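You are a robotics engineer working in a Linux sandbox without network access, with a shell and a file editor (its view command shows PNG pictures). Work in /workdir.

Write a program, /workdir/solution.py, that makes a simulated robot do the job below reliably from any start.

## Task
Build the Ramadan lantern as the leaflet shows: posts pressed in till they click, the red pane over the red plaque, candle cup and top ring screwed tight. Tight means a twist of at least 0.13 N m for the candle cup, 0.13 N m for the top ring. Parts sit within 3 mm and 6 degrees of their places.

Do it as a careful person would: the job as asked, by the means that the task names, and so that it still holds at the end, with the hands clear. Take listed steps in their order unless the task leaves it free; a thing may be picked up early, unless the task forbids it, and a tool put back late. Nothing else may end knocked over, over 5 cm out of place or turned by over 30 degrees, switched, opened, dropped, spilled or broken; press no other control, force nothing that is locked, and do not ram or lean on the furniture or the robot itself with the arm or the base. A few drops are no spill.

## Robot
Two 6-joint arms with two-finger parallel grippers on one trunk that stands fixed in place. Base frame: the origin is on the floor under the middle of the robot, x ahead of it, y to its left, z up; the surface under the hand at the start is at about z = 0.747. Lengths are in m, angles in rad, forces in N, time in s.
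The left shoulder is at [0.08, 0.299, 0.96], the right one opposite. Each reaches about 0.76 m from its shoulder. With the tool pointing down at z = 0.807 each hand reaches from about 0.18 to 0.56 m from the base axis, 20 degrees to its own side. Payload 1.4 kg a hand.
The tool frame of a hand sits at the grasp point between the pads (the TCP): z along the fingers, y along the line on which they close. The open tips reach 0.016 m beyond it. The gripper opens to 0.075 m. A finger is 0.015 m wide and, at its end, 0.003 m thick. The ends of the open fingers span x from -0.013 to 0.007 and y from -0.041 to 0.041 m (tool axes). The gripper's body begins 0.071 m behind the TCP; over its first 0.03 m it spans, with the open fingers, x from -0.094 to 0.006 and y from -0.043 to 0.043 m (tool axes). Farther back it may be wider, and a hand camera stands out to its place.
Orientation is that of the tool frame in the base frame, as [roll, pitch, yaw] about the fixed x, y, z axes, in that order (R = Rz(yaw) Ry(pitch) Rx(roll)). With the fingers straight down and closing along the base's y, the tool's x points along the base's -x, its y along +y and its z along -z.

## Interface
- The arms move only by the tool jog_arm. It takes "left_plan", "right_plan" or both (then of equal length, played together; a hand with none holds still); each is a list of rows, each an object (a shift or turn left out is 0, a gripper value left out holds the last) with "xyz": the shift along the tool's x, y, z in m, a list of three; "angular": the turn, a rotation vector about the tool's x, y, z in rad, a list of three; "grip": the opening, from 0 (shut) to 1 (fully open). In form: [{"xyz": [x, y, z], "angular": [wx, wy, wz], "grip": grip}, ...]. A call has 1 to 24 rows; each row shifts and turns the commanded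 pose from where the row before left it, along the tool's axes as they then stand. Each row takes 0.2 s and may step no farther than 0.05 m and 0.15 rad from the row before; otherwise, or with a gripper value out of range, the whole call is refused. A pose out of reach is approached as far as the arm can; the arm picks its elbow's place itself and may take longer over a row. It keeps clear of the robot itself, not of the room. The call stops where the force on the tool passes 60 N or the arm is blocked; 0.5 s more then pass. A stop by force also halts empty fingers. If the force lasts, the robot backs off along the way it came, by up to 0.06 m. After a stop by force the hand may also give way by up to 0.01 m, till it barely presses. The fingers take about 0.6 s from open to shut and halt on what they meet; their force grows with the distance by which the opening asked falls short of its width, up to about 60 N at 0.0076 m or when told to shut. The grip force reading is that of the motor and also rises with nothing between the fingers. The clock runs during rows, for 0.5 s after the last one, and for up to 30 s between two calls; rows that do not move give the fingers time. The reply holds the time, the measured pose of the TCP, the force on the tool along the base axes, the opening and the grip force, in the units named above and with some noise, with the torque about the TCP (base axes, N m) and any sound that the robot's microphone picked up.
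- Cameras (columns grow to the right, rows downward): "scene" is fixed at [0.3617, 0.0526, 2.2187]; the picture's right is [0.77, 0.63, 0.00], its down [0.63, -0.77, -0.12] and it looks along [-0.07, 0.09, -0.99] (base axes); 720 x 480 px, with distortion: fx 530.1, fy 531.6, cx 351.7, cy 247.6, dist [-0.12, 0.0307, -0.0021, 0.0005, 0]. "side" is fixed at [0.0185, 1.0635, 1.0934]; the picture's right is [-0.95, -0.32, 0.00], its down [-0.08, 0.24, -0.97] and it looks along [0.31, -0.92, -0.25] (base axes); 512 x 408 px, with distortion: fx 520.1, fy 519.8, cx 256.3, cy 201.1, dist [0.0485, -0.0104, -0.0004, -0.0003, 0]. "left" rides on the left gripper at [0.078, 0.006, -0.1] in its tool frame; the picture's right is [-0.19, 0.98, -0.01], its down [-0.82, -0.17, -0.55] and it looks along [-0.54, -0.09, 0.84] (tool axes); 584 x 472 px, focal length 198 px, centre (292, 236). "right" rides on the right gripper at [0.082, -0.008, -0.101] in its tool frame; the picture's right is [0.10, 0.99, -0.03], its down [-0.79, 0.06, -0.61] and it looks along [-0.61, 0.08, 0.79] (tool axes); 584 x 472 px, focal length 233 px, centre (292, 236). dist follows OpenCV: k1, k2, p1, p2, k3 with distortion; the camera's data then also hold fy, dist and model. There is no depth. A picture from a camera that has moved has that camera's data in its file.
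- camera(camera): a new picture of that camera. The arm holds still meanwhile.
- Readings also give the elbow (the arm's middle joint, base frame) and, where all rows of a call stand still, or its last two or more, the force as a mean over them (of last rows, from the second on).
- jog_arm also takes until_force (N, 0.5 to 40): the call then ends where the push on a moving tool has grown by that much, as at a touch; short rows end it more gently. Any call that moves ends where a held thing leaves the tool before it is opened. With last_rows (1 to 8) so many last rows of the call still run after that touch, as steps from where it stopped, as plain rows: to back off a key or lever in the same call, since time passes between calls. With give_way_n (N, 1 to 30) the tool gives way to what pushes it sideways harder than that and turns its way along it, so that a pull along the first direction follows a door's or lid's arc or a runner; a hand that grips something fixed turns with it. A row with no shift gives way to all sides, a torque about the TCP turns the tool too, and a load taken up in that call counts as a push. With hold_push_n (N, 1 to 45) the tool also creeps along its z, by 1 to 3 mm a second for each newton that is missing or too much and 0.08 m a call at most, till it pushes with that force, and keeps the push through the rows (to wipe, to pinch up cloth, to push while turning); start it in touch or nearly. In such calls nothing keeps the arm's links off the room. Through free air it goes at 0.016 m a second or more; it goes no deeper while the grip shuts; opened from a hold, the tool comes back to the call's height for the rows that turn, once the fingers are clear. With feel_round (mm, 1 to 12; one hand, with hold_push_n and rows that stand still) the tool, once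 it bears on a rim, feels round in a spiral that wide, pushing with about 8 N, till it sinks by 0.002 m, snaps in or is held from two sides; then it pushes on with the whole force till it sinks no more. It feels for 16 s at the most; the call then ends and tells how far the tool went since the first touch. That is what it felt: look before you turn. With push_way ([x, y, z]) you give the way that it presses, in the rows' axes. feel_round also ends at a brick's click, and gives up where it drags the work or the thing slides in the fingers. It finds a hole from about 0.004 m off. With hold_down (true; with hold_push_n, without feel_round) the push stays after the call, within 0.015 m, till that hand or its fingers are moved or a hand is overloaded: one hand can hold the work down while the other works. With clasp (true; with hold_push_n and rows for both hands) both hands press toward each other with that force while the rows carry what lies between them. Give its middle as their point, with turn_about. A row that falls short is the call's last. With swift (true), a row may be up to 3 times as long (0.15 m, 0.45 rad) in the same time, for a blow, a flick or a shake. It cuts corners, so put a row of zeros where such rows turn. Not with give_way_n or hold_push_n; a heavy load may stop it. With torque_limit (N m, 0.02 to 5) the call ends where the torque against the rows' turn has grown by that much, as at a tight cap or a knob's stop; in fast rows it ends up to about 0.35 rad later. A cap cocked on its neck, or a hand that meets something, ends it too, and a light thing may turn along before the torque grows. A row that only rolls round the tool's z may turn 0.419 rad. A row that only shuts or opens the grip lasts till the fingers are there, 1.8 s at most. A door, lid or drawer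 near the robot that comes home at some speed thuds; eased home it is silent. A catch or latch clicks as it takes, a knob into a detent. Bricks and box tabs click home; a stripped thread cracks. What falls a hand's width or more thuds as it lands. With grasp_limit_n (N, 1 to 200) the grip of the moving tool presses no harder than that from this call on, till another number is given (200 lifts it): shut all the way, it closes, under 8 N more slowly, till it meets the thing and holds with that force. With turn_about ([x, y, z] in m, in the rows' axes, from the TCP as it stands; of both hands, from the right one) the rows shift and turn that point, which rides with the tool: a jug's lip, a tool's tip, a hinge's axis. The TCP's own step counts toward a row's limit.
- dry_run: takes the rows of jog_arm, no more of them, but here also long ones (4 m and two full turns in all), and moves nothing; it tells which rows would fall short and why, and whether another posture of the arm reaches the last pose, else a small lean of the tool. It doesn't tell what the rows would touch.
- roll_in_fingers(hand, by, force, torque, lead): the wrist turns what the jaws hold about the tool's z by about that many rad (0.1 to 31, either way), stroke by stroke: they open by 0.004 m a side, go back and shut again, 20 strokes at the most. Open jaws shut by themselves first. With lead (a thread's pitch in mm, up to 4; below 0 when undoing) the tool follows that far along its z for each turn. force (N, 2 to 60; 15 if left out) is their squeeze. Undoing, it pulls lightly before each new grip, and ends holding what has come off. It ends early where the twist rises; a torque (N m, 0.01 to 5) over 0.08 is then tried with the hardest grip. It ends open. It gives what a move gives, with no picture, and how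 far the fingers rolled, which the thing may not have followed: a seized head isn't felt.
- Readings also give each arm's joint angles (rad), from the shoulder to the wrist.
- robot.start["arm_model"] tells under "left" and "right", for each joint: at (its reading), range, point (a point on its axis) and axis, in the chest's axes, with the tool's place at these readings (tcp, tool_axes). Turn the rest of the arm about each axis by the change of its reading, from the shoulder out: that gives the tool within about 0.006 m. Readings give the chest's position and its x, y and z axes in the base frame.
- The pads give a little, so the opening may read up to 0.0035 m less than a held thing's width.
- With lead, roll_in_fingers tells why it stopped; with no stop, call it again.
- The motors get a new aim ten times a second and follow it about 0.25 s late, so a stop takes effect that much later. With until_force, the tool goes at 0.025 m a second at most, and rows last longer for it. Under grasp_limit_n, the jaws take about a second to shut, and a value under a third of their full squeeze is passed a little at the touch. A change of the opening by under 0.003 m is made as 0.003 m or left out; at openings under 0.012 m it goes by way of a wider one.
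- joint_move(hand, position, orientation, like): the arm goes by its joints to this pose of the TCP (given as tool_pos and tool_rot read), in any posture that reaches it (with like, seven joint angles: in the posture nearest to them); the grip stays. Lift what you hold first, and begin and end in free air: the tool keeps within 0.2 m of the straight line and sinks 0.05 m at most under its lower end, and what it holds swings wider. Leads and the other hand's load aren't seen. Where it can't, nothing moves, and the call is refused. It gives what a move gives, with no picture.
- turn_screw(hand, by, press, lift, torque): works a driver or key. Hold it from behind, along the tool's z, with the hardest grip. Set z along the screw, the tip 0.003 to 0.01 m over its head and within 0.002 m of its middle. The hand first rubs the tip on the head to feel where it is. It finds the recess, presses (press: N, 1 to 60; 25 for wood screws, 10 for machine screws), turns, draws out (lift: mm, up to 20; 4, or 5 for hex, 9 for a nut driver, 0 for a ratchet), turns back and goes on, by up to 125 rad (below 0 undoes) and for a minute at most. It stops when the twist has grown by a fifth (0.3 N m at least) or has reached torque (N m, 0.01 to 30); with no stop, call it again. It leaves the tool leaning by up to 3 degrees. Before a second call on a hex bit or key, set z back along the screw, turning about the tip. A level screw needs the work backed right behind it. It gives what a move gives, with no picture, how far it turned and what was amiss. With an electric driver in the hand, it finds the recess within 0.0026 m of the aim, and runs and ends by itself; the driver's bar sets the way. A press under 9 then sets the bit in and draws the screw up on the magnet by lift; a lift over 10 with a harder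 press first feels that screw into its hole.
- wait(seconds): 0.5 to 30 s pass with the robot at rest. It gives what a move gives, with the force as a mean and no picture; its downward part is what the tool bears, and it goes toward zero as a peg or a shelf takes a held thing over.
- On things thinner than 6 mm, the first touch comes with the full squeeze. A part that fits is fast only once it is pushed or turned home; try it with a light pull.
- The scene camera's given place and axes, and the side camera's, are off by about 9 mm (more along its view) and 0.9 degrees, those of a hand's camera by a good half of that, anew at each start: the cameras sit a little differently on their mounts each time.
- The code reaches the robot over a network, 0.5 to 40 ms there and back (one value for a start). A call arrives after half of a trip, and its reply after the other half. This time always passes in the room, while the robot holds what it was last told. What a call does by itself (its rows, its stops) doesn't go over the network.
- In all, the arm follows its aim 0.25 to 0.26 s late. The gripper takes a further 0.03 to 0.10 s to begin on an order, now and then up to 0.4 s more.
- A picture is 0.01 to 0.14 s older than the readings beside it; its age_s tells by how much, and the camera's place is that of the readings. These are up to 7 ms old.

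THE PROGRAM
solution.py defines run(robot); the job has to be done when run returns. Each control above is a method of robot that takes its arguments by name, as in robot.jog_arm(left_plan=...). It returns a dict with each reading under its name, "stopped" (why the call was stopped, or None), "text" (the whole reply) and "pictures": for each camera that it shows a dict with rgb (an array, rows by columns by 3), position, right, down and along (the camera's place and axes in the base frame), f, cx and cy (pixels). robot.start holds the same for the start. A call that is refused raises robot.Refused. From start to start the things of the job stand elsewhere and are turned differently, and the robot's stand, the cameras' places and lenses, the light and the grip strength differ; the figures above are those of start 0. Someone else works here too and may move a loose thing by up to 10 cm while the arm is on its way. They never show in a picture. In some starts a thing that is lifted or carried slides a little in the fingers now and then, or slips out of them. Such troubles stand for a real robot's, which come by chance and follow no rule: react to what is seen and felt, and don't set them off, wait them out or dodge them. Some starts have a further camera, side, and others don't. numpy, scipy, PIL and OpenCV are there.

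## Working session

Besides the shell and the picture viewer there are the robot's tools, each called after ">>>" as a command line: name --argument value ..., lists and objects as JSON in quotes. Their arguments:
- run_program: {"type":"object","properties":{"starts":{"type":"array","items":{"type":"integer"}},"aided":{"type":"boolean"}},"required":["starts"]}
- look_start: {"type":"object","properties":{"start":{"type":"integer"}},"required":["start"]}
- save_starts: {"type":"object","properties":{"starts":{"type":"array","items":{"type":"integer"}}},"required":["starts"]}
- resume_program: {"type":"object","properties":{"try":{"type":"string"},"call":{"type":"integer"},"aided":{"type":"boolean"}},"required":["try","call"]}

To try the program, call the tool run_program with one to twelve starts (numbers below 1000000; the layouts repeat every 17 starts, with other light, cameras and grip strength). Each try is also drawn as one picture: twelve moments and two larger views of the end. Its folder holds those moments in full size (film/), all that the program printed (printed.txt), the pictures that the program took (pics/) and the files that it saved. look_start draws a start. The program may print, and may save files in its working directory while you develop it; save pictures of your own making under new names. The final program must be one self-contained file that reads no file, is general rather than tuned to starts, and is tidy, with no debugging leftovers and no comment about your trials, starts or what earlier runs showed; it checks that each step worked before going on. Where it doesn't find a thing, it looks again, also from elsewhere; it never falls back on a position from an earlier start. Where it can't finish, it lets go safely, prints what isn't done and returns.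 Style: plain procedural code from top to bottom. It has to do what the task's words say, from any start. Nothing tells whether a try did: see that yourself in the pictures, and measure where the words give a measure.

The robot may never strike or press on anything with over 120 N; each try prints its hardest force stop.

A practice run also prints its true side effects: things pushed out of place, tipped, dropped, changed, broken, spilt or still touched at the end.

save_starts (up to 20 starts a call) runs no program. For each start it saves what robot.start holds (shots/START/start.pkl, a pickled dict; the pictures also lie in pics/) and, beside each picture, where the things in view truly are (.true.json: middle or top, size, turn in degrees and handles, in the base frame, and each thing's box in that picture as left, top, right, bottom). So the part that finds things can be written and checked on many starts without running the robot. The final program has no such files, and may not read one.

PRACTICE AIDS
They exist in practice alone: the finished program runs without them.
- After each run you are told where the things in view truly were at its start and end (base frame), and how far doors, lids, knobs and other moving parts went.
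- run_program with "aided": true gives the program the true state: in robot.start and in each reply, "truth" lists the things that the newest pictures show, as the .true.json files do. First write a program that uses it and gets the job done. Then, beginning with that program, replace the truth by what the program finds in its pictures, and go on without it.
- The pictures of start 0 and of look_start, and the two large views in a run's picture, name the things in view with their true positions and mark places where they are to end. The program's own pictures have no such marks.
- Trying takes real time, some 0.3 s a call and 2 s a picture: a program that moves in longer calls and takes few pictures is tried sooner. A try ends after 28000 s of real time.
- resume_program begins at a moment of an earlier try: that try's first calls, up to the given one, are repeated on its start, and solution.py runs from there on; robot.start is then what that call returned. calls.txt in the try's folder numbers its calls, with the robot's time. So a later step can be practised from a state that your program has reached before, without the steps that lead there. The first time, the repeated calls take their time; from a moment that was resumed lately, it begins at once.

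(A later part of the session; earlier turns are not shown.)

>>> run_program --starts '[51,52,53,71,55,56,57,58,59,60,61,62]' --aided false

```text
start 51: the program ran to its end; ended at 1577 s after 1084 calls; force stops 0; side effects: none; picture: runs/036_start51/film.png
truly, at the start (base frame, m): lantern plinth middle [0.357, 0.129, 0.761], turned 100.0 degrees; lantern candle middle [0.394, -0.147, 0.788], turned -9.0 degrees; red glass pane middle [0.232, -0.193, 0.809], turned -107.0 degrees; blue glass pane middle [0.422, -0.215, 0.809], turned 86.0 degrees; yellow glass pane middle [0.331, -0.239, 0.809], turned 83.0 degrees; green glass pane middle [0.309, -0.222, 0.809], turned -100.0 degrees; lantern roof middle [0.287, -0.075, 0.8], turned 28.0 degrees; candle cup middle [0.265, 0.347, 0.773], turned -63.0 degrees; corner post middle [0.239, 0.555, 0.816], turned -89.0 degrees; corner post middle [0.242, 0.469, 0.815], turned -99.0 degrees; corner post middle [0.292, 0.574, 0.815], turned 98.0 degrees; corner post middle [0.328, 0.484, 0.815], turned 78.0 degrees; top ring middle [0.401, 0.587, 0.76], turned 18.0 degrees; pane board middle [0.355, -0.173, 0.762], turned -97.0 degrees; post board middle [0.345, 0.463, 0.758], turned -89.0 degrees; lantern leaflet middle [0.604, 0.169, 0.88], turned -89.0 degrees
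truly, at the end (base frame, m): lantern plinth middle [0.341, 0.086, 0.761], turned 94.0 degrees; lantern candle middle [0.341, 0.086, 0.81], turned -164.0 degrees; red glass pane middle [0.38, 0.089, 0.818], turned -86.0 degrees; blue glass pane middle [0.339, 0.126, 0.818], turned 4.0 degrees; yellow glass pane middle [0.301, 0.083, 0.818], turned 94.0 degrees; green glass pane middle [0.343, 0.047, 0.818], turned -176.0 degrees; lantern roof middle [0.341, 0.087, 0.904], turned 4.0 degrees; candle cup middle [0.341, 0.086, 0.782], turned 96.0 degrees; corner post middle [0.383, 0.05, 0.814], turned -176.0 degrees; corner post middle [0.377, 0.128, 0.814], turned -86.0 degrees; corner post middle [0.298, 0.123, 0.814], turned 5.0 degrees; corner post middle [0.304, 0.044, 0.814], turned -86.0 degrees; top ring middle [0.341, 0.087, 0.958], turned -52.0 degrees; post board middle [0.344, 0.463, 0.758], turned -89.0 degrees; small yellow t-shirt middle [0.327, 0.738, 0.784], its own corners (two of the hem, then the upper outer ends) [[0.408, 0.69, 0.753], [0.234, 0.661, 0.756], [0.26, 0.731, 0.752], [0.348, 0.742, 0.752]], the middle of its top edge [0.261, 0.752, 0.753], 18% lying open; washing tub middle [0.335, 0.729, 0.789], turned 3.0 degrees
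built ['plinth', 'cup', 'candle', 'post 3', 'post 4', 'post 1', 'post 2', 'yellow', 'green', 'blue', 'red', 'roof', 'ring']
The lantern is built.

start 52: the program ran to its end; ended at 1905 s after 1457 calls; force stops 0; side effects: none; picture: runs/036_start52/film.png
truly, at the start (base frame, m): lantern plinth middle [0.449, 0.159, 0.767], turned 58.0 degrees; lantern candle middle [0.562, -0.276, 0.796], turned -27.0 degrees; red glass pane middle [0.439, -0.235, 0.82], turned -90.0 degrees; blue glass pane middle [0.475, -0.229, 0.82], turned 101.0 degrees; green glass pane middle [0.379, -0.235, 0.82], turned 90.0 degrees; yellow glass pane middle [0.319, -0.234, 0.82], turned -90.0 degrees; lantern roof middle [0.405, -0.094, 0.81], turned 7.0 degrees; candle cup middle [0.543, 0.33, 0.781], turned -4.0 degrees; corner post middle [0.321, 0.537, 0.827], turned 175.0 degrees; corner post middle [0.322, 0.486, 0.828], turned -92.0 degrees; corner post middle [0.394, 0.529, 0.827], turned 99.0 degrees; corner post middle [0.372, 0.476, 0.827], turned 76.0 degrees; top ring middle [0.467, 0.442, 0.772], turned 129.0 degrees; post board middle [0.435, 0.451, 0.764], turned -92.0 degrees; pane board middle [0.437, -0.173, 0.769], turned -90.0 degrees; small yellow t-shirt middle [0.451, 0.727, 0.789], its own corners (two of the hem, then the upper outer ends) [[0.53, 0.673, 0.758], [0.354, 0.654, 0.761], [0.384, 0.723, 0.757], [0.472, 0.729, 0.757]], the middle of its top edge [0.386, 0.744, 0.758], 18% lying open
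truly, at the end (base frame, m): lantern plinth middle [0.306, 0.083, 0.767], turned 10.0 degrees; lantern candle middle [0.306, 0.084, 0.821], turned 7.0 degrees; red glass pane middle [0.314, 0.042, 0.829], turned -169.0 degrees; blue glass pane middle [0.349, 0.091, 0.829], turned 100.0 degrees; green glass pane middle [0.298, 0.127, 0.829], turned 11.0 degrees; yellow glass pane middle [0.263, 0.077, 0.829], turned -80.0 degrees; lantern roof middle [0.306, 0.085, 0.923], turned 10.0 degrees; candle cup middle [0.306, 0.084, 0.79], turned 47.0 degrees; corner post middle [0.356, 0.049, 0.825], turned 8.0 degrees; corner post middle [0.271, 0.034, 0.825], turned -171.0 degrees; corner post middle [0.256, 0.119, 0.825], turned 9.0 degrees; corner post middle [0.341, 0.135, 0.825], turned 8.0 degrees; top ring middle [0.306, 0.085, 0.983], turned -155.0 degrees; post board middle [0.435, 0.452, 0.764], turned -92.0 degrees; small yellow t-shirt middle [0.451, 0.727, 0.789], its own corners (two of the hem, then the upper outer ends) [[0.53, 0.673, 0.758], [0.354, 0.654, 0.761], [0.384, 0.723, 0.757], [0.472, 0.729, 0.757]], the middle of its top edge [0.386, 0.744, 0.758], 18% lying open; washing tub middle [0.459, 0.717, 0.796], turned 0.0 degrees
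built ['plinth', 'cup', 'candle', 'post 3', 'post 4', 'post 2', 'post 1', 'green', 'yellow', 'blue', 'red', 'roof', 'ring']
Trouble: the green sticks.
Trouble: the green doesn't go in.
Trouble: the green doesn't go in.
Trouble: the green sticks.
Trouble: the green sticks.
The lantern is built.

start 53: the program ran to its end; ended at 1910 s after 1270 calls; force stops 0; side effects: none; picture: runs/036_start53/film.png
truly, at the start (base frame, m): lantern plinth middle [0.471, 0.037, 0.762], turned 42.0 degrees; lantern candle middle [0.556, -0.297, 0.791], turned 171.0 degrees; red glass pane middle [0.482, -0.377, 0.814], turned 90.0 degrees; yellow glass pane middle [0.369, -0.406, 0.814], turned -63.0 degrees; green glass pane middle [0.423, -0.371, 0.814], turned -93.0 degrees; blue glass pane middle [0.338, -0.401, 0.814], turned 107.0 degrees; lantern roof middle [0.348, -0.223, 0.804], turned 58.0 degrees; candle cup middle [0.596, 0.351, 0.775], turned -44.0 degrees; corner post middle [0.365, 0.396, 0.822], turned -95.0 degrees; corner post middle [0.353, 0.3, 0.821], turned -84.0 degrees; corner post middle [0.416, 0.401, 0.821], turned -177.0 degrees; corner post middle [0.417, 0.342, 0.821], turned 91.0 degrees; top ring middle [0.507, 0.298, 0.767], turned -34.0 degrees; post board middle [0.469, 0.285, 0.759], turned -95.0 degrees; pane board middle [0.426, -0.326, 0.763], turned -76.0 degrees
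truly, at the end (base frame, m): lantern plinth middle [0.343, -0.035, 0.762], turned 10.0 degrees; lantern candle middle [0.343, -0.035, 0.815], turned 111.0 degrees; red glass pane middle [0.35, -0.077, 0.823], turned -170.0 degrees; yellow glass pane middle [0.385, -0.026, 0.823], turned 100.0 degrees; green glass pane middle [0.336, 0.008, 0.823], turned 10.0 degrees; blue glass pane middle [0.301, -0.042, 0.823], turned -80.0 degrees; lantern roof middle [0.343, -0.034, 0.916], turned 10.0 degrees; candle cup middle [0.343, -0.035, 0.785], turned -6.0 degrees; corner post middle [0.393, -0.069, 0.819], turned -169.0 degrees; corner post middle [0.309, -0.084, 0.819], turned -170.0 degrees; corner post middle [0.377, 0.015, 0.819], turned 101.0 degrees; corner post middle [0.293, 0.0, 0.819], turned 102.0 degrees; top ring middle [0.343, -0.034, 0.975], turned 21.0 degrees; pane board middle [0.426, -0.326, 0.763], turned -76.0 degrees; small yellow t-shirt middle [0.498, 0.558, 0.784], its own corners (two of the hem, then the upper outer ends) [[0.574, 0.502, 0.752], [0.398, 0.489, 0.756], [0.43, 0.557, 0.752], [0.519, 0.56, 0.752]], the middle of its top edge [0.434, 0.578, 0.753], 18% lying open; washing tub middle [0.505, 0.548, 0.789], turned -2.0 degrees
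built ['plinth', 'cup', 'candle', 'post 3', 'post 4', 'post 1', 'post 2', 'green', 'blue', 'yellow', 'red', 'roof', 'ring']
Trouble: the blue doesn't go in.
Trouble: no free way for the left arm.
Trouble: the ring doesn't seem to sit right.
Trouble: no free way for the right arm.
The lantern is built.

start 71: the program ran to its end; ended at 1759 s after 1228 calls; force stops 0; side effects: none; picture: runs/036_start71/film.png
truly, at the start (base frame, m): lantern plinth middle [0.423, 0.258, 0.756], turned -133.0 degrees; lantern candle middle [0.595, 0.085, 0.784], turned 58.0 degrees; red glass pane middle [0.656, 0.048, 0.807], turned -63.0 degrees; yellow glass pane middle [0.528, -0.069, 0.807], turned -50.0 degrees; green glass pane middle [0.626, -0.007, 0.807], turned -41.0 degrees; blue glass pane middle [0.592, -0.032, 0.807], turned -49.0 degrees; lantern roof middle [0.42, 0.076, 0.793], turned -45.0 degrees; candle cup middle [0.288, 0.479, 0.769], turned 174.0 degrees; corner post middle [0.058, 0.547, 0.814], turned -55.0 degrees; corner post middle [0.098, 0.49, 0.814], turned 125.0 degrees; corner post middle [0.115, 0.587, 0.814], turned -55.0 degrees; corner post middle [0.155, 0.53, 0.814], turned 125.0 degrees; top ring middle [0.214, 0.575, 0.76], turned 82.0 degrees; post board middle [0.205, 0.528, 0.753], turned -55.0 degrees; small yellow t-shirt middle [0.021, 0.746, 0.777], its own corners (two of the hem, then the upper outer ends) [[0.115, 0.756, 0.746], [-0.007, 0.628, 0.75], [-0.028, 0.699, 0.746], [0.035, 0.762, 0.746]], the middle of its top edge [-0.04, 0.717, 0.746], 18% lying open; washing tub middle [0.033, 0.743, 0.783], turned 40.0 degrees
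truly, at the end (base frame, m): lantern plinth middle [0.401, 0.357, 0.756], turned -137.0 degrees; lantern candle middle [0.402, 0.357, 0.808], turned 111.0 degrees; red glass pane middle [0.373, 0.387, 0.816], turned 43.0 degrees; yellow glass pane middle [0.371, 0.327, 0.816], turned -47.0 degrees; green glass pane middle [0.43, 0.326, 0.816], turned 43.0 degrees; blue glass pane middle [0.433, 0.385, 0.816], turned -47.0 degrees; lantern roof middle [0.402, 0.357, 0.907], turned -47.0 degrees; candle cup middle [0.402, 0.356, 0.778], turned 102.0 degrees; corner post middle [0.342, 0.358, 0.811], turned -135.0 degrees; corner post middle [0.403, 0.416, 0.811], turned 43.0 degrees; corner post middle [0.4, 0.297, 0.811], turned -134.0 degrees; corner post middle [0.461, 0.355, 0.811], turned 133.0 degrees; top ring middle [0.402, 0.357, 0.965], turned 100.0 degrees; post board middle [0.205, 0.528, 0.753], turned -55.0 degrees; lantern leaflet middle [0.589, 0.456, 0.873], turned -50.0 degrees; small yellow t-shirt middle [0.021, 0.746, 0.777], its own corners (two of the hem, then the upper outer ends) [[0.115, 0.756, 0.746], [-0.007, 0.628, 0.75], [-0.028, 0.699, 0.746], [0.035, 0.762, 0.746]], the middle of its top edge [-0.04, 0.717, 0.746], 18% lying open
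built ['plinth', 'cup', 'candle', 'post 2', 'post 1', 'post 4', 'post 3', 'green', 'blue', 'yellow', 'red', 'roof', 'ring']
Trouble: the green doesn't go in.
Trouble: the left hand can't reach that far.
The lantern is built.

start 55: the program ran to its end; ended at 1879 s after 1237 calls; force stops 0; side effects: none; picture: runs/036_start55/film.png
truly, at the start (base frame, m): lantern plinth middle [0.486, 0.422, 0.765], turned -51.0 degrees; lantern candle middle [0.746, 0.223, 0.792], turned -54.0 degrees; red glass pane middle [0.634, 0.019, 0.814], turned -40.0 degrees; blue glass pane middle [0.716, 0.149, 0.814], turned -41.0 degrees; yellow glass pane middle [0.664, 0.074, 0.814], turned 142.0 degrees; green glass pane middle [0.755, 0.182, 0.814], turned 144.0 degrees; lantern roof middle [0.551, 0.177, 0.804], turned 93.0 degrees; candle cup middle [0.27, 0.506, 0.778], turned -80.0 degrees; corner post middle [0.078, 0.598, 0.821], turned -59.0 degrees; corner post middle [0.112, 0.541, 0.821], turned -59.0 degrees; corner post middle [0.143, 0.61, 0.82], turned 34.0 degrees; corner post middle [0.169, 0.576, 0.821], turned -59.0 degrees; top ring middle [0.202, 0.617, 0.77], turned -74.0 degrees; post board middle [0.216, 0.571, 0.762], turned -59.0 degrees; small yellow t-shirt middle [0.001, 0.774, 0.787], its own corners (two of the hem, then the upper outer ends) [[0.092, 0.8, 0.756], [-0.006, 0.653, 0.76], [-0.04, 0.72, 0.756], [0.012, 0.792, 0.756]], the middle of its top edge [-0.055, 0.736, 0.757], 18% lying open; washing tub middle [0.013, 0.774, 0.79], turned 50.0 degrees
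truly, at the end (base frame, m): lantern plinth middle [0.379, 0.407, 0.765], turned -111.0 degrees; lantern candle middle [0.38, 0.407, 0.815], turned -37.0 degrees; red glass pane middle [0.343, 0.421, 0.822], turned 68.0 degrees; blue glass pane middle [0.366, 0.37, 0.822], turned -22.0 degrees; yellow glass pane middle [0.417, 0.393, 0.822], turned -112.0 degrees; green glass pane middle [0.395, 0.444, 0.822], turned 159.0 degrees; lantern roof middle [0.38, 0.407, 0.908], turned 158.0 degrees; candle cup middle [0.38, 0.407, 0.786], turned 43.0 degrees; corner post middle [0.431, 0.429, 0.818], turned 158.0 degrees; corner post middle [0.402, 0.355, 0.818], turned -110.0 degrees; corner post middle [0.328, 0.385, 0.818], turned -108.0 degrees; corner post middle [0.357, 0.458, 0.818], turned -111.0 degrees; top ring middle [0.38, 0.407, 0.963], turned 44.0 degrees; post board middle [0.216, 0.571, 0.762], turned -59.0 degrees; lantern leaflet middle [0.593, 0.598, 0.884], turned -39.0 degrees
built ['plinth', 'cup', 'candle', 'post 2', 'post 4', 'post 1', 'post 3', 'yellow', 'green', 'blue', 'red', 'roof', 'ring']
Trouble: the post 3 has slid in the jaws.
Trouble: the post 3 doesn't click.
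Trouble: the post 3 sticks.
Trouble: the yellow has slid in the jaws.
Trouble: stopped in row 2 (left hand): the held thing left the tool; the commanded pose is now the measured one.
The lantern is built.

start 56: the program ran to its end; ended at 1662 s after 1096 calls; force stops 0; side effects: none; picture: runs/036_start56/film.png
truly, at the start (base frame, m): lantern plinth middle [0.462, 0.002, 0.762], turned -92.0 degrees; lantern candle middle [0.463, -0.397, 0.788], turned -21.0 degrees; red glass pane middle [0.38, -0.416, 0.809], turned 91.0 degrees; yellow glass pane middle [0.253, -0.432, 0.809], turned 79.0 degrees; green glass pane middle [0.305, -0.416, 0.809], turned 80.0 degrees; blue glass pane middle [0.324, -0.414, 0.809], turned 81.0 degrees; lantern roof middle [0.261, -0.236, 0.797], turned -20.0 degrees; candle cup middle [0.517, 0.268, 0.774], turned -108.0 degrees; corner post middle [0.345, 0.398, 0.815], turned 87.0 degrees; corner post middle [0.316, 0.331, 0.816], turned -97.0 degrees; corner post middle [0.39, 0.388, 0.816], turned -97.0 degrees; corner post middle [0.381, 0.323, 0.816], turned -97.0 degrees; top ring middle [0.401, 0.257, 0.766], turned -13.0 degrees; pane board middle [0.336, -0.371, 0.762], turned -88.0 degrees; post board middle [0.415, 0.29, 0.759], turned -97.0 degrees; lantern leaflet middle [0.634, -0.096, 0.88], turned -98.0 degrees
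truly, at the end (base frame, m): lantern plinth middle [0.31, 0.06, 0.762], turned -99.0 degrees; lantern candle middle [0.311, 0.06, 0.81], turned 43.0 degrees; red glass pane middle [0.272, 0.066, 0.818], turned -99.0 degrees; yellow glass pane middle [0.305, 0.02, 0.818], turned 171.0 degrees; green glass pane middle [0.349, 0.053, 0.818], turned -99.0 degrees; blue glass pane middle [0.317, 0.099, 0.818], turned 171.0 degrees; lantern roof middle [0.311, 0.06, 0.903], turned 80.0 degrees; candle cup middle [0.311, 0.06, 0.782], turned 83.0 degrees; corner post middle [0.344, 0.015, 0.814], turned 84.0 degrees; corner post middle [0.356, 0.092, 0.814], turned -102.0 degrees; corner post middle [0.279, 0.105, 0.814], turned -98.0 degrees; corner post middle [0.266, 0.027, 0.814], turned 82.0 degrees; top ring middle [0.311, 0.06, 0.957], turned 91.0 degrees; pane board middle [0.336, -0.371, 0.762], turned -88.0 degrees; small yellow t-shirt middle [0.454, 0.548, 0.784], its own corners (two of the hem, then the upper outer ends) [[0.527, 0.489, 0.753], [0.351, 0.485, 0.756], [0.386, 0.55, 0.752], [0.475, 0.549, 0.752]], the middle of its top edge [0.391, 0.572, 0.753], 18% lying open; washing tub middle [0.461, 0.538, 0.788], turned -5.0 degrees
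built ['plinth', 'cup', 'candle', 'post 3', 'post 4', 'post 1', 'post 2', 'green', 'blue', 'yellow', 'red', 'roof', 'ring']
The lantern is built.

start 57: the program ran to its end; ended at 1613 s after 1096 calls; force stops 0; side effects: none; picture: runs/036_start57/film.png
truly, at the start (base frame, m): lantern plinth middle [0.337, 0.392, 0.767], turned -168.0 degrees; lantern candle middle [0.546, 0.251, 0.796], turned -120.0 degrees; red glass pane middle [0.601, 0.07, 0.82], turned -61.0 degrees; green glass pane middle [0.546, 0.057, 0.82], turned 130.0 degrees; blue glass pane middle [0.521, 0.013, 0.82], turned 130.0 degrees; yellow glass pane middle [0.654, 0.11, 0.82], turned -50.0 degrees; lantern roof middle [0.468, 0.19, 0.809], turned -65.0 degrees; candle cup middle [0.23, 0.605, 0.78], turned -101.0 degrees; corner post middle [0.02, 0.623, 0.826], turned 127.0 degrees; corner post middle [0.048, 0.582, 0.827], turned 131.0 degrees; corner post middle [0.036, 0.671, 0.826], turned 140.0 degrees; corner post middle [0.103, 0.629, 0.827], turned 131.0 degrees; top ring middle [0.15, 0.641, 0.772], turned -90.0 degrees; post board middle [0.155, 0.633, 0.764], turned -49.0 degrees; small yellow t-shirt middle [-0.029, 0.838, 0.788], its own corners (two of the hem, then the upper outer ends) [[0.064, 0.853, 0.757], [-0.051, 0.719, 0.76], [-0.076, 0.789, 0.756], [-0.016, 0.855, 0.756]], the middle of its top edge [-0.089, 0.807, 0.757], 18% lying open; washing tub middle [-0.017, 0.836, 0.792], turned 43.0 degrees
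truly, at the end (base frame, m): lantern plinth middle [0.343, 0.479, 0.767], turned 163.0 degrees; lantern candle middle [0.342, 0.478, 0.821], turned -142.0 degrees; red glass pane middle [0.356, 0.519, 0.829], turned -16.0 degrees; green glass pane middle [0.301, 0.49, 0.829], turned -107.0 degrees; blue glass pane middle [0.33, 0.436, 0.829], turned 163.0 degrees; yellow glass pane middle [0.384, 0.467, 0.829], turned 73.0 degrees; lantern roof middle [0.342, 0.479, 0.923], turned -107.0 degrees; candle cup middle [0.342, 0.478, 0.79], turned -126.0 degrees; corner post middle [0.313, 0.532, 0.824], turned -16.0 degrees; corner post middle [0.371, 0.424, 0.824], turned -15.0 degrees; corner post middle [0.288, 0.449, 0.824], turned 73.0 degrees; corner post middle [0.396, 0.507, 0.824], turned -16.0 degrees; top ring middle [0.342, 0.479, 0.983], turned 101.0 degrees; post board middle [0.155, 0.633, 0.764], turned -49.0 degrees; lantern leaflet middle [0.58, 0.557, 0.884], turned -47.0 degrees
built ['plinth', 'cup', 'candle', 'post 2', 'post 3', 'post 1', 'post 4', 'blue', 'yellow', 'green', 'red', 'roof', 'ring']
Trouble: the post 2 has slid in the jaws.
Trouble: the red doesn't go in.
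The lantern is built.

start 58: the program ran to its end; ended at 1514 s after 1042 calls; force stops 0; side effects: none; picture: runs/036_start58/film.png
truly, at the start (base frame, m): lantern plinth middle [0.505, 0.128, 0.762], turned 114.0 degrees; lantern candle middle [0.56, -0.177, 0.791], turned 135.0 degrees; red glass pane middle [0.392, -0.316, 0.815], turned 91.0 degrees; green glass pane middle [0.452, -0.315, 0.815], turned -89.0 degrees; blue glass pane middle [0.492, -0.328, 0.815], turned -80.0 degrees; yellow glass pane middle [0.332, -0.317, 0.815], turned 91.0 degrees; lantern roof middle [0.317, -0.149, 0.801], turned 2.0 degrees; candle cup middle [0.596, 0.354, 0.775], turned -152.0 degrees; corner post middle [0.356, 0.452, 0.821], turned 102.0 degrees; corner post middle [0.364, 0.403, 0.822], turned 2.0 degrees; corner post middle [0.439, 0.472, 0.822], turned 3.0 degrees; corner post middle [0.432, 0.374, 0.821], turned 84.0 degrees; top ring middle [0.53, 0.46, 0.767], turned -114.0 degrees; pane board middle [0.448, -0.253, 0.763], turned -89.0 degrees; post board middle [0.476, 0.367, 0.759], turned -93.0 degrees
truly, at the end (base frame, m): lantern plinth middle [0.346, 0.074, 0.762], turned 95.0 degrees; lantern candle middle [0.346, 0.074, 0.816], turned 163.0 degrees; red glass pane middle [0.388, 0.078, 0.824], turned -85.0 degrees; green glass pane middle [0.341, 0.118, 0.824], turned 5.0 degrees; blue glass pane middle [0.302, 0.07, 0.824], turned -85.0 degrees; yellow glass pane middle [0.349, 0.03, 0.824], turned -175.0 degrees; lantern roof middle [0.346, 0.074, 0.918], turned 95.0 degrees; candle cup middle [0.345, 0.074, 0.785], turned -7.0 degrees; corner post middle [0.392, 0.035, 0.819], turned 98.0 degrees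; corner post middle [0.385, 0.121, 0.819], turned 95.0 degrees; corner post middle [0.298, 0.113, 0.819], turned 6.0 degrees; corner post middle [0.306, 0.027, 0.819], turned 4.0 degrees; top ring middle [0.346, 0.074, 0.977], turned -22.0 degrees; small yellow t-shirt middle [0.495, 0.652, 0.783], its own corners (two of the hem, then the upper outer ends) [[0.572, 0.596, 0.752], [0.395, 0.584, 0.755], [0.428, 0.651, 0.751], [0.517, 0.654, 0.751]], the middle of its top edge [0.431, 0.672, 0.752], 18% lying open; washing tub middle [0.502, 0.642, 0.786], turned -2.0 degrees; pane board middle [0.448, -0.253, 0.763], turned -89.0 degrees
built ['plinth', 'cup', 'candle', 'post 3', 'post 4', 'post 1', 'post 2', 'blue', 'yellow', 'green', 'red', 'roof', 'ring']
Trouble: no free way for the left arm.
The lantern is built.

start 59: the program ran to its end; ended at 1706 s after 1144 calls; force stops 0; side effects: none; picture: runs/036_start59/film.png
truly, at the start (base frame, m): lantern plinth middle [0.355, 0.358, 0.774], turned -66.0 degrees; lantern candle middle [0.622, 0.245, 0.803], turned 60.0 degrees; red glass pane middle [0.583, 0.042, 0.826], turned -54.0 degrees; green glass pane middle [0.638, 0.085, 0.826], turned 120.0 degrees; blue glass pane middle [0.548, 0.029, 0.826], turned 124.0 degrees; yellow glass pane middle [0.51, 0.018, 0.826], turned -40.0 degrees; lantern roof middle [0.466, 0.153, 0.816], turned 10.0 degrees; candle cup middle [0.206, 0.511, 0.787], turned -168.0 degrees; corner post middle [0.003, 0.623, 0.834], turned 131.0 degrees; corner post middle [0.079, 0.57, 0.833], turned 136.0 degrees; corner post middle [0.074, 0.656, 0.833], turned 121.0 degrees; corner post middle [0.105, 0.616, 0.834], turned -49.0 degrees;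 top ring middle [0.131, 0.783, 0.77], turned 117.0 degrees; post board middle [0.156, 0.62, 0.771], turned -49.0 degrees; small yellow t-shirt middle [-0.034, 0.83, 0.795], its own corners (two of the hem, then the upper outer ends) [[0.059, 0.845, 0.764], [-0.055, 0.711, 0.767], [-0.081, 0.781, 0.763], [-0.021, 0.847, 0.763]], the middle of its top edge [-0.093, 0.798, 0.764], 18% lying open; washing tub middle [-0.022, 0.828, 0.799], turned 43.0 degrees
truly, at the end (base frame, m): lantern plinth middle [0.349, 0.463, 0.774], turned -100.0 degrees; lantern candle middle [0.35, 0.463, 0.828], turned 119.0 degrees; red glass pane middle [0.308, 0.471, 0.836], turned 80.0 degrees; green glass pane middle [0.342, 0.42, 0.836], turned 170.0 degrees; blue glass pane middle [0.393, 0.456, 0.836], turned -100.0 degrees; yellow glass pane middle [0.357, 0.505, 0.836], turned -10.0 degrees; lantern roof middle [0.35, 0.464, 0.93], turned 80.0 degrees; corner post middle [0.4, 0.498, 0.831], turned -11.0 degrees; corner post middle [0.385, 0.413, 0.831], turned 79.0 degrees; corner post middle [0.3, 0.428, 0.831], turned -12.0 degrees; corner post middle [0.315, 0.513, 0.831], turned -101.0 degrees; top ring middle [0.35, 0.464, 0.989], turned 83.0 degrees; post board middle [0.156, 0.62, 0.771], turned -49.0 degrees; lantern leaflet middle [0.558, 0.571, 0.891], turned -47.0 degrees
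built ['plinth', 'cup', 'candle', 'post 3', 'post 2', 'post 4', 'post 1', 'blue', 'yellow', 'green', 'red', 'roof', 'ring']
The lantern is built.

start 60: the program ran to its end; ended at 923 s after 574 calls; force stops 0; side effects: fn yellow is still touched; picture: runs/036_start60/film.png
truly, at the start (base frame, m): lantern plinth middle [0.412, 0.341, 0.771], turned 133.0 degrees; lantern candle middle [0.676, 0.191, 0.799], turned -165.0 degrees; red glass pane middle [0.541, 0.019, 0.822], turned -71.0 degrees; blue glass pane middle [0.669, 0.079, 0.822], turned -81.0 degrees; yellow glass pane middle [0.612, 0.059, 0.822], turned 104.0 degrees; green glass pane middle [0.587, 0.059, 0.822], turned 113.0 degrees; lantern roof middle [0.553, 0.176, 0.812], turned -166.0 degrees; candle cup middle [0.232, 0.756, 0.784], turned 116.0 degrees; corner post middle [0.046, 0.61, 0.83], turned -48.0 degrees; corner post middle [0.094, 0.558, 0.83], turned 132.0 degrees; corner post middle [0.08, 0.644, 0.829], turned -52.0 degrees; corner post middle [0.145, 0.605, 0.83], turned 132.0 degrees; top ring middle [0.183, 0.582, 0.776], turned -158.0 degrees; post board middle [0.195, 0.61, 0.768], turned -48.0 degrees; small yellow t-shirt middle [0.006, 0.832, 0.793], its own corners (two of the hem, then the upper outer ends) [[0.1, 0.845, 0.762], [-0.017, 0.713, 0.765], [-0.041, 0.784, 0.761], [0.02, 0.848, 0.761]], the middle of its top edge [-0.053, 0.801, 0.762], 18% lying open; washing tub middle [0.019, 0.83, 0.801], turned 42.0 degrees
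truly, at the end (base frame, m): lantern plinth middle [0.373, 0.405, 0.771], turned 64.0 degrees; lantern candle middle [0.373, 0.405, 0.823], turned -102.0 degrees; red glass pane middle [0.541, 0.019, 0.822], turned -71.0 degrees; blue glass pane middle [0.669, 0.079, 0.822], turned -81.0 degrees; yellow glass pane middle [0.452, 0.077, 0.957], turned 118.0 degrees; green glass pane middle [0.587, 0.059, 0.822], turned 113.0 degrees; lantern roof middle [0.553, 0.176, 0.812], turned -166.0 degrees; candle cup middle [0.373, 0.405, 0.793], turned 63.0 degrees; corner post middle [0.429, 0.425, 0.827], turned -118.0 degrees; corner post middle [0.392, 0.349, 0.827], turned 63.0 degrees; corner post middle [0.316, 0.386, 0.827], turned -118.0 degrees; corner post middle [0.353, 0.462, 0.827], turned 67.0 degrees; top ring middle [0.183, 0.582, 0.776], turned -158.0 degrees; pane board middle [0.612, 0.113, 0.772], turned -69.0 degrees; post board middle [0.195, 0.61, 0.768], turned -48.0 degrees; lantern leaflet middle [0.584, 0.562, 0.889], turned -49.0 degrees
built ['plinth', 'cup', 'candle', 'post 2', 'post 3', 'post 1', 'post 4']
r the left arm.
Trouble: the yellow can't be put in with this grip.
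Trouble: the yellow can't be put in with this grip.
Trouble: the yellow can't be put in with this grip.
Trouble: the yellow can't be put in with this grip.
Trouble: the yellow can't be put in with this grip.
Traceback (most recent call last):
RuntimeError: the yellow can't be put in with this grip
During handling of the above exception, another exception occurred:
Traceback (most recent call last):
KeyError: 'too many troubles'

start 61: the program ran to its end; ended at 1508 s after 1043 calls; force stops 0; side effects: none; picture: runs/036_start61/film.png
truly, at the start (base frame, m): lantern plinth middle [0.406, 0.001, 0.772], turned -164.0 degrees; lantern candle middle [0.414, -0.229, 0.801], turned -62.0 degrees; red glass pane middle [0.468, -0.346, 0.824], turned 95.0 degrees; blue glass pane middle [0.385, -0.339, 0.824], turned 89.0 degrees; yellow glass pane middle [0.329, -0.364, 0.824], turned -75.0 degrees; green glass pane middle [0.302, -0.354, 0.824], turned -87.0 degrees; lantern roof middle [0.303, -0.195, 0.814], turned 20.0 degrees; candle cup middle [0.494, 0.236, 0.785], turned 14.0 degrees; corner post middle [0.28, 0.468, 0.832], turned -90.0 degrees; corner post middle [0.261, 0.411, 0.831], turned 163.0 degrees; corner post middle [0.352, 0.468, 0.832], turned -90.0 degrees; corner post middle [0.376, 0.395, 0.831], turned 100.0 degrees; top ring middle [0.482, 0.369, 0.777], turned -158.0 degrees; post board middle [0.393, 0.364, 0.769], turned -90.0 degrees; pane board middle [0.401, -0.289, 0.773], turned -85.0 degrees; lantern leaflet middle [0.665, -0.01, 0.889], turned -90.0 degrees
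truly, at the end (base frame, m): lantern plinth middle [0.302, 0.081, 0.772], turned 160.0 degrees; lantern candle middle [0.301, 0.08, 0.826], turned -19.0 degrees; red glass pane middle [0.317, 0.121, 0.834], turned 159.0 degrees; blue glass pane middle [0.261, 0.096, 0.834], turned -111.0 degrees; yellow glass pane middle [0.286, 0.04, 0.834], turned -21.0 degrees; green glass pane middle [0.342, 0.064, 0.834], turned 69.0 degrees; lantern roof middle [0.301, 0.08, 0.928], turned 69.0 degrees; candle cup middle [0.301, 0.08, 0.795], turned 91.0 degrees; corner post middle [0.246, 0.055, 0.829], turned 70.0 degrees; corner post middle [0.357, 0.106, 0.829], turned 71.0 degrees; corner post middle [0.276, 0.136, 0.829], turned -108.0 degrees; corner post middle [0.327, 0.024, 0.829], turned 160.0 degrees; top ring middle [0.301, 0.08, 0.987], turned -48.0 degrees; small yellow t-shirt middle [0.392, 0.643, 0.793], its own corners (two of the hem, then the upper outer ends) [[0.472, 0.592, 0.762], [0.297, 0.567, 0.765], [0.324, 0.637, 0.761], [0.413, 0.646, 0.761]], the middle of its top edge [0.326, 0.658, 0.762], 18% lying open; washing tub middle [0.4, 0.633, 0.798], turned 2.0 degrees; pane board middle [0.401, -0.289, 0.773], turned -85.0 degrees
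built ['plinth', 'cup', 'candle', 'post 4', 'post 3', 'post 2', 'post 1', 'yellow', 'green', 'blue', 'red', 'roof', 'ring']
The lantern is built.

start 62: the program ran to its end; ended at 1793 s after 1252 calls; force stops 0; side effects: none; picture: runs/036_start62/film.png
truly, at the start (base frame, m): lantern plinth middle [0.39, -0.067, 0.771], turned -1.0 degrees; lantern candle middle [0.429, -0.339, 0.8], turned -29.0 degrees; red glass pane middle [0.386, -0.414, 0.824], turned -77.0 degrees; blue glass pane middle [0.268, -0.394, 0.824], turned 89.0 degrees; yellow glass pane middle [0.35, -0.406, 0.824], turned 90.0 degrees; green glass pane middle [0.231, -0.405, 0.824], turned -90.0 degrees; lantern roof middle [0.292, -0.248, 0.813], turned -49.0 degrees; candle cup middle [0.441, 0.239, 0.784], turned 136.0 degrees; corner post middle [0.321, 0.396, 0.831], turned -94.0 degrees; corner post middle [0.315, 0.324, 0.831], turned -94.0 degrees; corner post middle [0.396, 0.363, 0.83], turned 168.0 degrees; corner post middle [0.365, 0.312, 0.83], turned 83.0 degrees; top ring middle [0.523, 0.362, 0.776], turned 72.0 degrees; small yellow t-shirt middle [0.455, 0.562, 0.792], its own corners (two of the hem, then the upper outer ends) [[0.528, 0.502, 0.761], [0.352, 0.499, 0.765], [0.387, 0.564, 0.76], [0.476, 0.563, 0.76]], the middle of its top edge [0.392, 0.585, 0.761], 18% lying open; washing tub middle [0.462, 0.552, 0.797], turned -5.0 degrees; pane board middle [0.349, -0.344, 0.772], turned -90.0 degrees
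truly, at the end (base frame, m): lantern plinth middle [0.287, 0.041, 0.771], turned -61.0 degrees; lantern candle middle [0.288, 0.042, 0.825], turned -60.0 degrees; red glass pane middle [0.249, 0.022, 0.833], turned 119.0 degrees; blue glass pane middle [0.309, 0.004, 0.833], turned -151.0 degrees; yellow glass pane middle [0.326, 0.062, 0.833], turned -61.0 degrees; green glass pane middle [0.267, 0.079, 0.833], turned 29.0 degrees; lantern roof middle [0.288, 0.042, 0.927], turned 28.0 degrees; candle cup middle [0.288, 0.042, 0.794], turned 95.0 degrees; corner post middle [0.347, 0.025, 0.828], turned 119.0 degrees; corner post middle [0.27, -0.017, 0.828], turned -151.0 degrees; corner post middle [0.305, 0.101, 0.828], turned 118.0 degrees; corner post middle [0.229, 0.059, 0.828], turned 118.0 degrees; top ring middle [0.288, 0.042, 0.987], turned -104.0 degrees; pane board middle [0.349, -0.344, 0.772], turned -90.0 degrees; small yellow t-shirt middle [0.455, 0.562, 0.792], its own corners (two of the hem, then the upper outer ends) [[0.528, 0.502, 0.761], [0.352, 0.499, 0.765], [0.387, 0.564, 0.76], [0.476, 0.563, 0.76]], the middle of its top edge [0.392, 0.585, 0.761], 18% lying open; washing tub middle [0.462, 0.552, 0.797], turned -5.0 degrees
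built ['plinth', 'cup', 'candle', 'post 4', 'post 3', 'post 2', 'post 1', 'yellow', 'green', 'blue', 'red', 'roof', 'ring']
Trouble: the yellow doesn't seem to sit right.
Trouble: no free way for the right arm.
Trouble: no free way for the right arm.
The lantern is built.
```

```bash
cd /workdir; ls runs/036_start51 | grep -v "keep_\|state_"; grep -n -B12 -A14 "Trouble" runs/036_start60/log.txt | cut -c1-190 | head -70; cat tools/show.py
```

```text
calls.txt
film
film.png
log.txt
pics
printed.txt
solution.py
223-#524 == post 4: sim 797s real 1365s cpu 156s pics 133
224-#535 closer yellow 1.134 [ 0.25 -1.28 -1.03] [-0.06  0.07 -0.07]
225-#535 option 4.799 left 48.804 [26.8 -0.  89. ]
226-#538 pregrasp 0.986 0.3 [-2.31  3.03  3.53]
227-#539      home [2.42 0.42 1.15] [-8.8, 1.1, -1.6]
228-#542      home [-0.02  0.13 -0.72] [-10.3, 2.5, 0.0]
229-#544 gripped 0.003 F [5.3  0.17 2.09] M [0.13, 0.02, -0.01] w 0.003
230-#546 handover left [-22.36   0.    88.79] [ 0.82 -0.   -0.57]
231-#553    held 1 0.814 [-4.43 -1.7  -2.38] [ 0.98  1.49 -0.29]
232-#561 gripped 0.003 F [-3.03 -1.72 -0.69] M [0.05, -0.16, 0.13] w 0.003
233-#564 handover right [ 0.   -0.   99.77] [-0.71  0.   -0.71]
234-#572    held 1 0.991 [ 1.06  1.49 -1.93] [ 0.11 -1.88  0.37]
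235:Trouble: no free way for the left arm.
236-#573 == trouble573: sim 904s real 1552s cpu 188s pics 143
237:Trouble: the yellow can't be put in with this grip.
238-#574 == trouble574: sim 923s real 1590s cpu 198s pics 143
239:Trouble: the yellow can't be put in with this grip.
240-#574 == trouble574: sim 923s real 1612s cpu 209s pics 143
241:Trouble: the yellow can't be put in with this grip.
242-#574 == trouble574: sim 923s real 1623s cpu 218s pics 143
243:Trouble: the yellow can't be put in with this grip.
244-#574 == trouble574: sim 923s real 1644s cpu 229s pics 143
245:Trouble: the yellow can't be put in with this grip.
246-Traceback (most recent call last):
247-  File "solution.py", line 2107, in persist
248-    step(*arguments)
249-    ~~~~^^^^^^^^^^^^
250-  File "solution.py", line 2128, in mount
251-    put_on(name)
252-    ~~~~~~^^^^^^
253-  File "solution.py", line 1970, in put_on
254-    seat = bring(hand, on_plinth(seats))
255-  File "solution.py", line 1865, in bring
256-    require(cost < np.inf, f"the {thing['name']} can't be put in with this grip")
257-    ~~~~~~~^^^^^^^^^^^^^^^^^^^^^^^^^^^^^^^^^^^^^^^^^^^^^^^^^^^^^^^^^^^^^^^^^^^^^^
258-  File "solution.py", line 1395, in require
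259-    raise RuntimeError(trouble)
exec(open('/workdir/tools/env.py').read())
ims=[]
for pat in sys.argv[2:]:
  for f in sorted(glob.glob(f'runs/{sys.argv[1]}*/keep_*{pat}*.pkl')):
    views=load_keep(f);L=[a['load'] for a in ARM.values() if a['load']]
    if os.environ.get('T'): L=[THINGS[n] for n in os.environ['T'].split(',')]
    if os.environ.get('B') or not L: L=L+WORLD['built']
    ims+=[draw(v,L,size=int(os.environ.get('S',380)),pad=int(os.environ.get('P',14))) for v in views]
grid(ims,int(os.environ.get('C',4)),'view/a.png')
```

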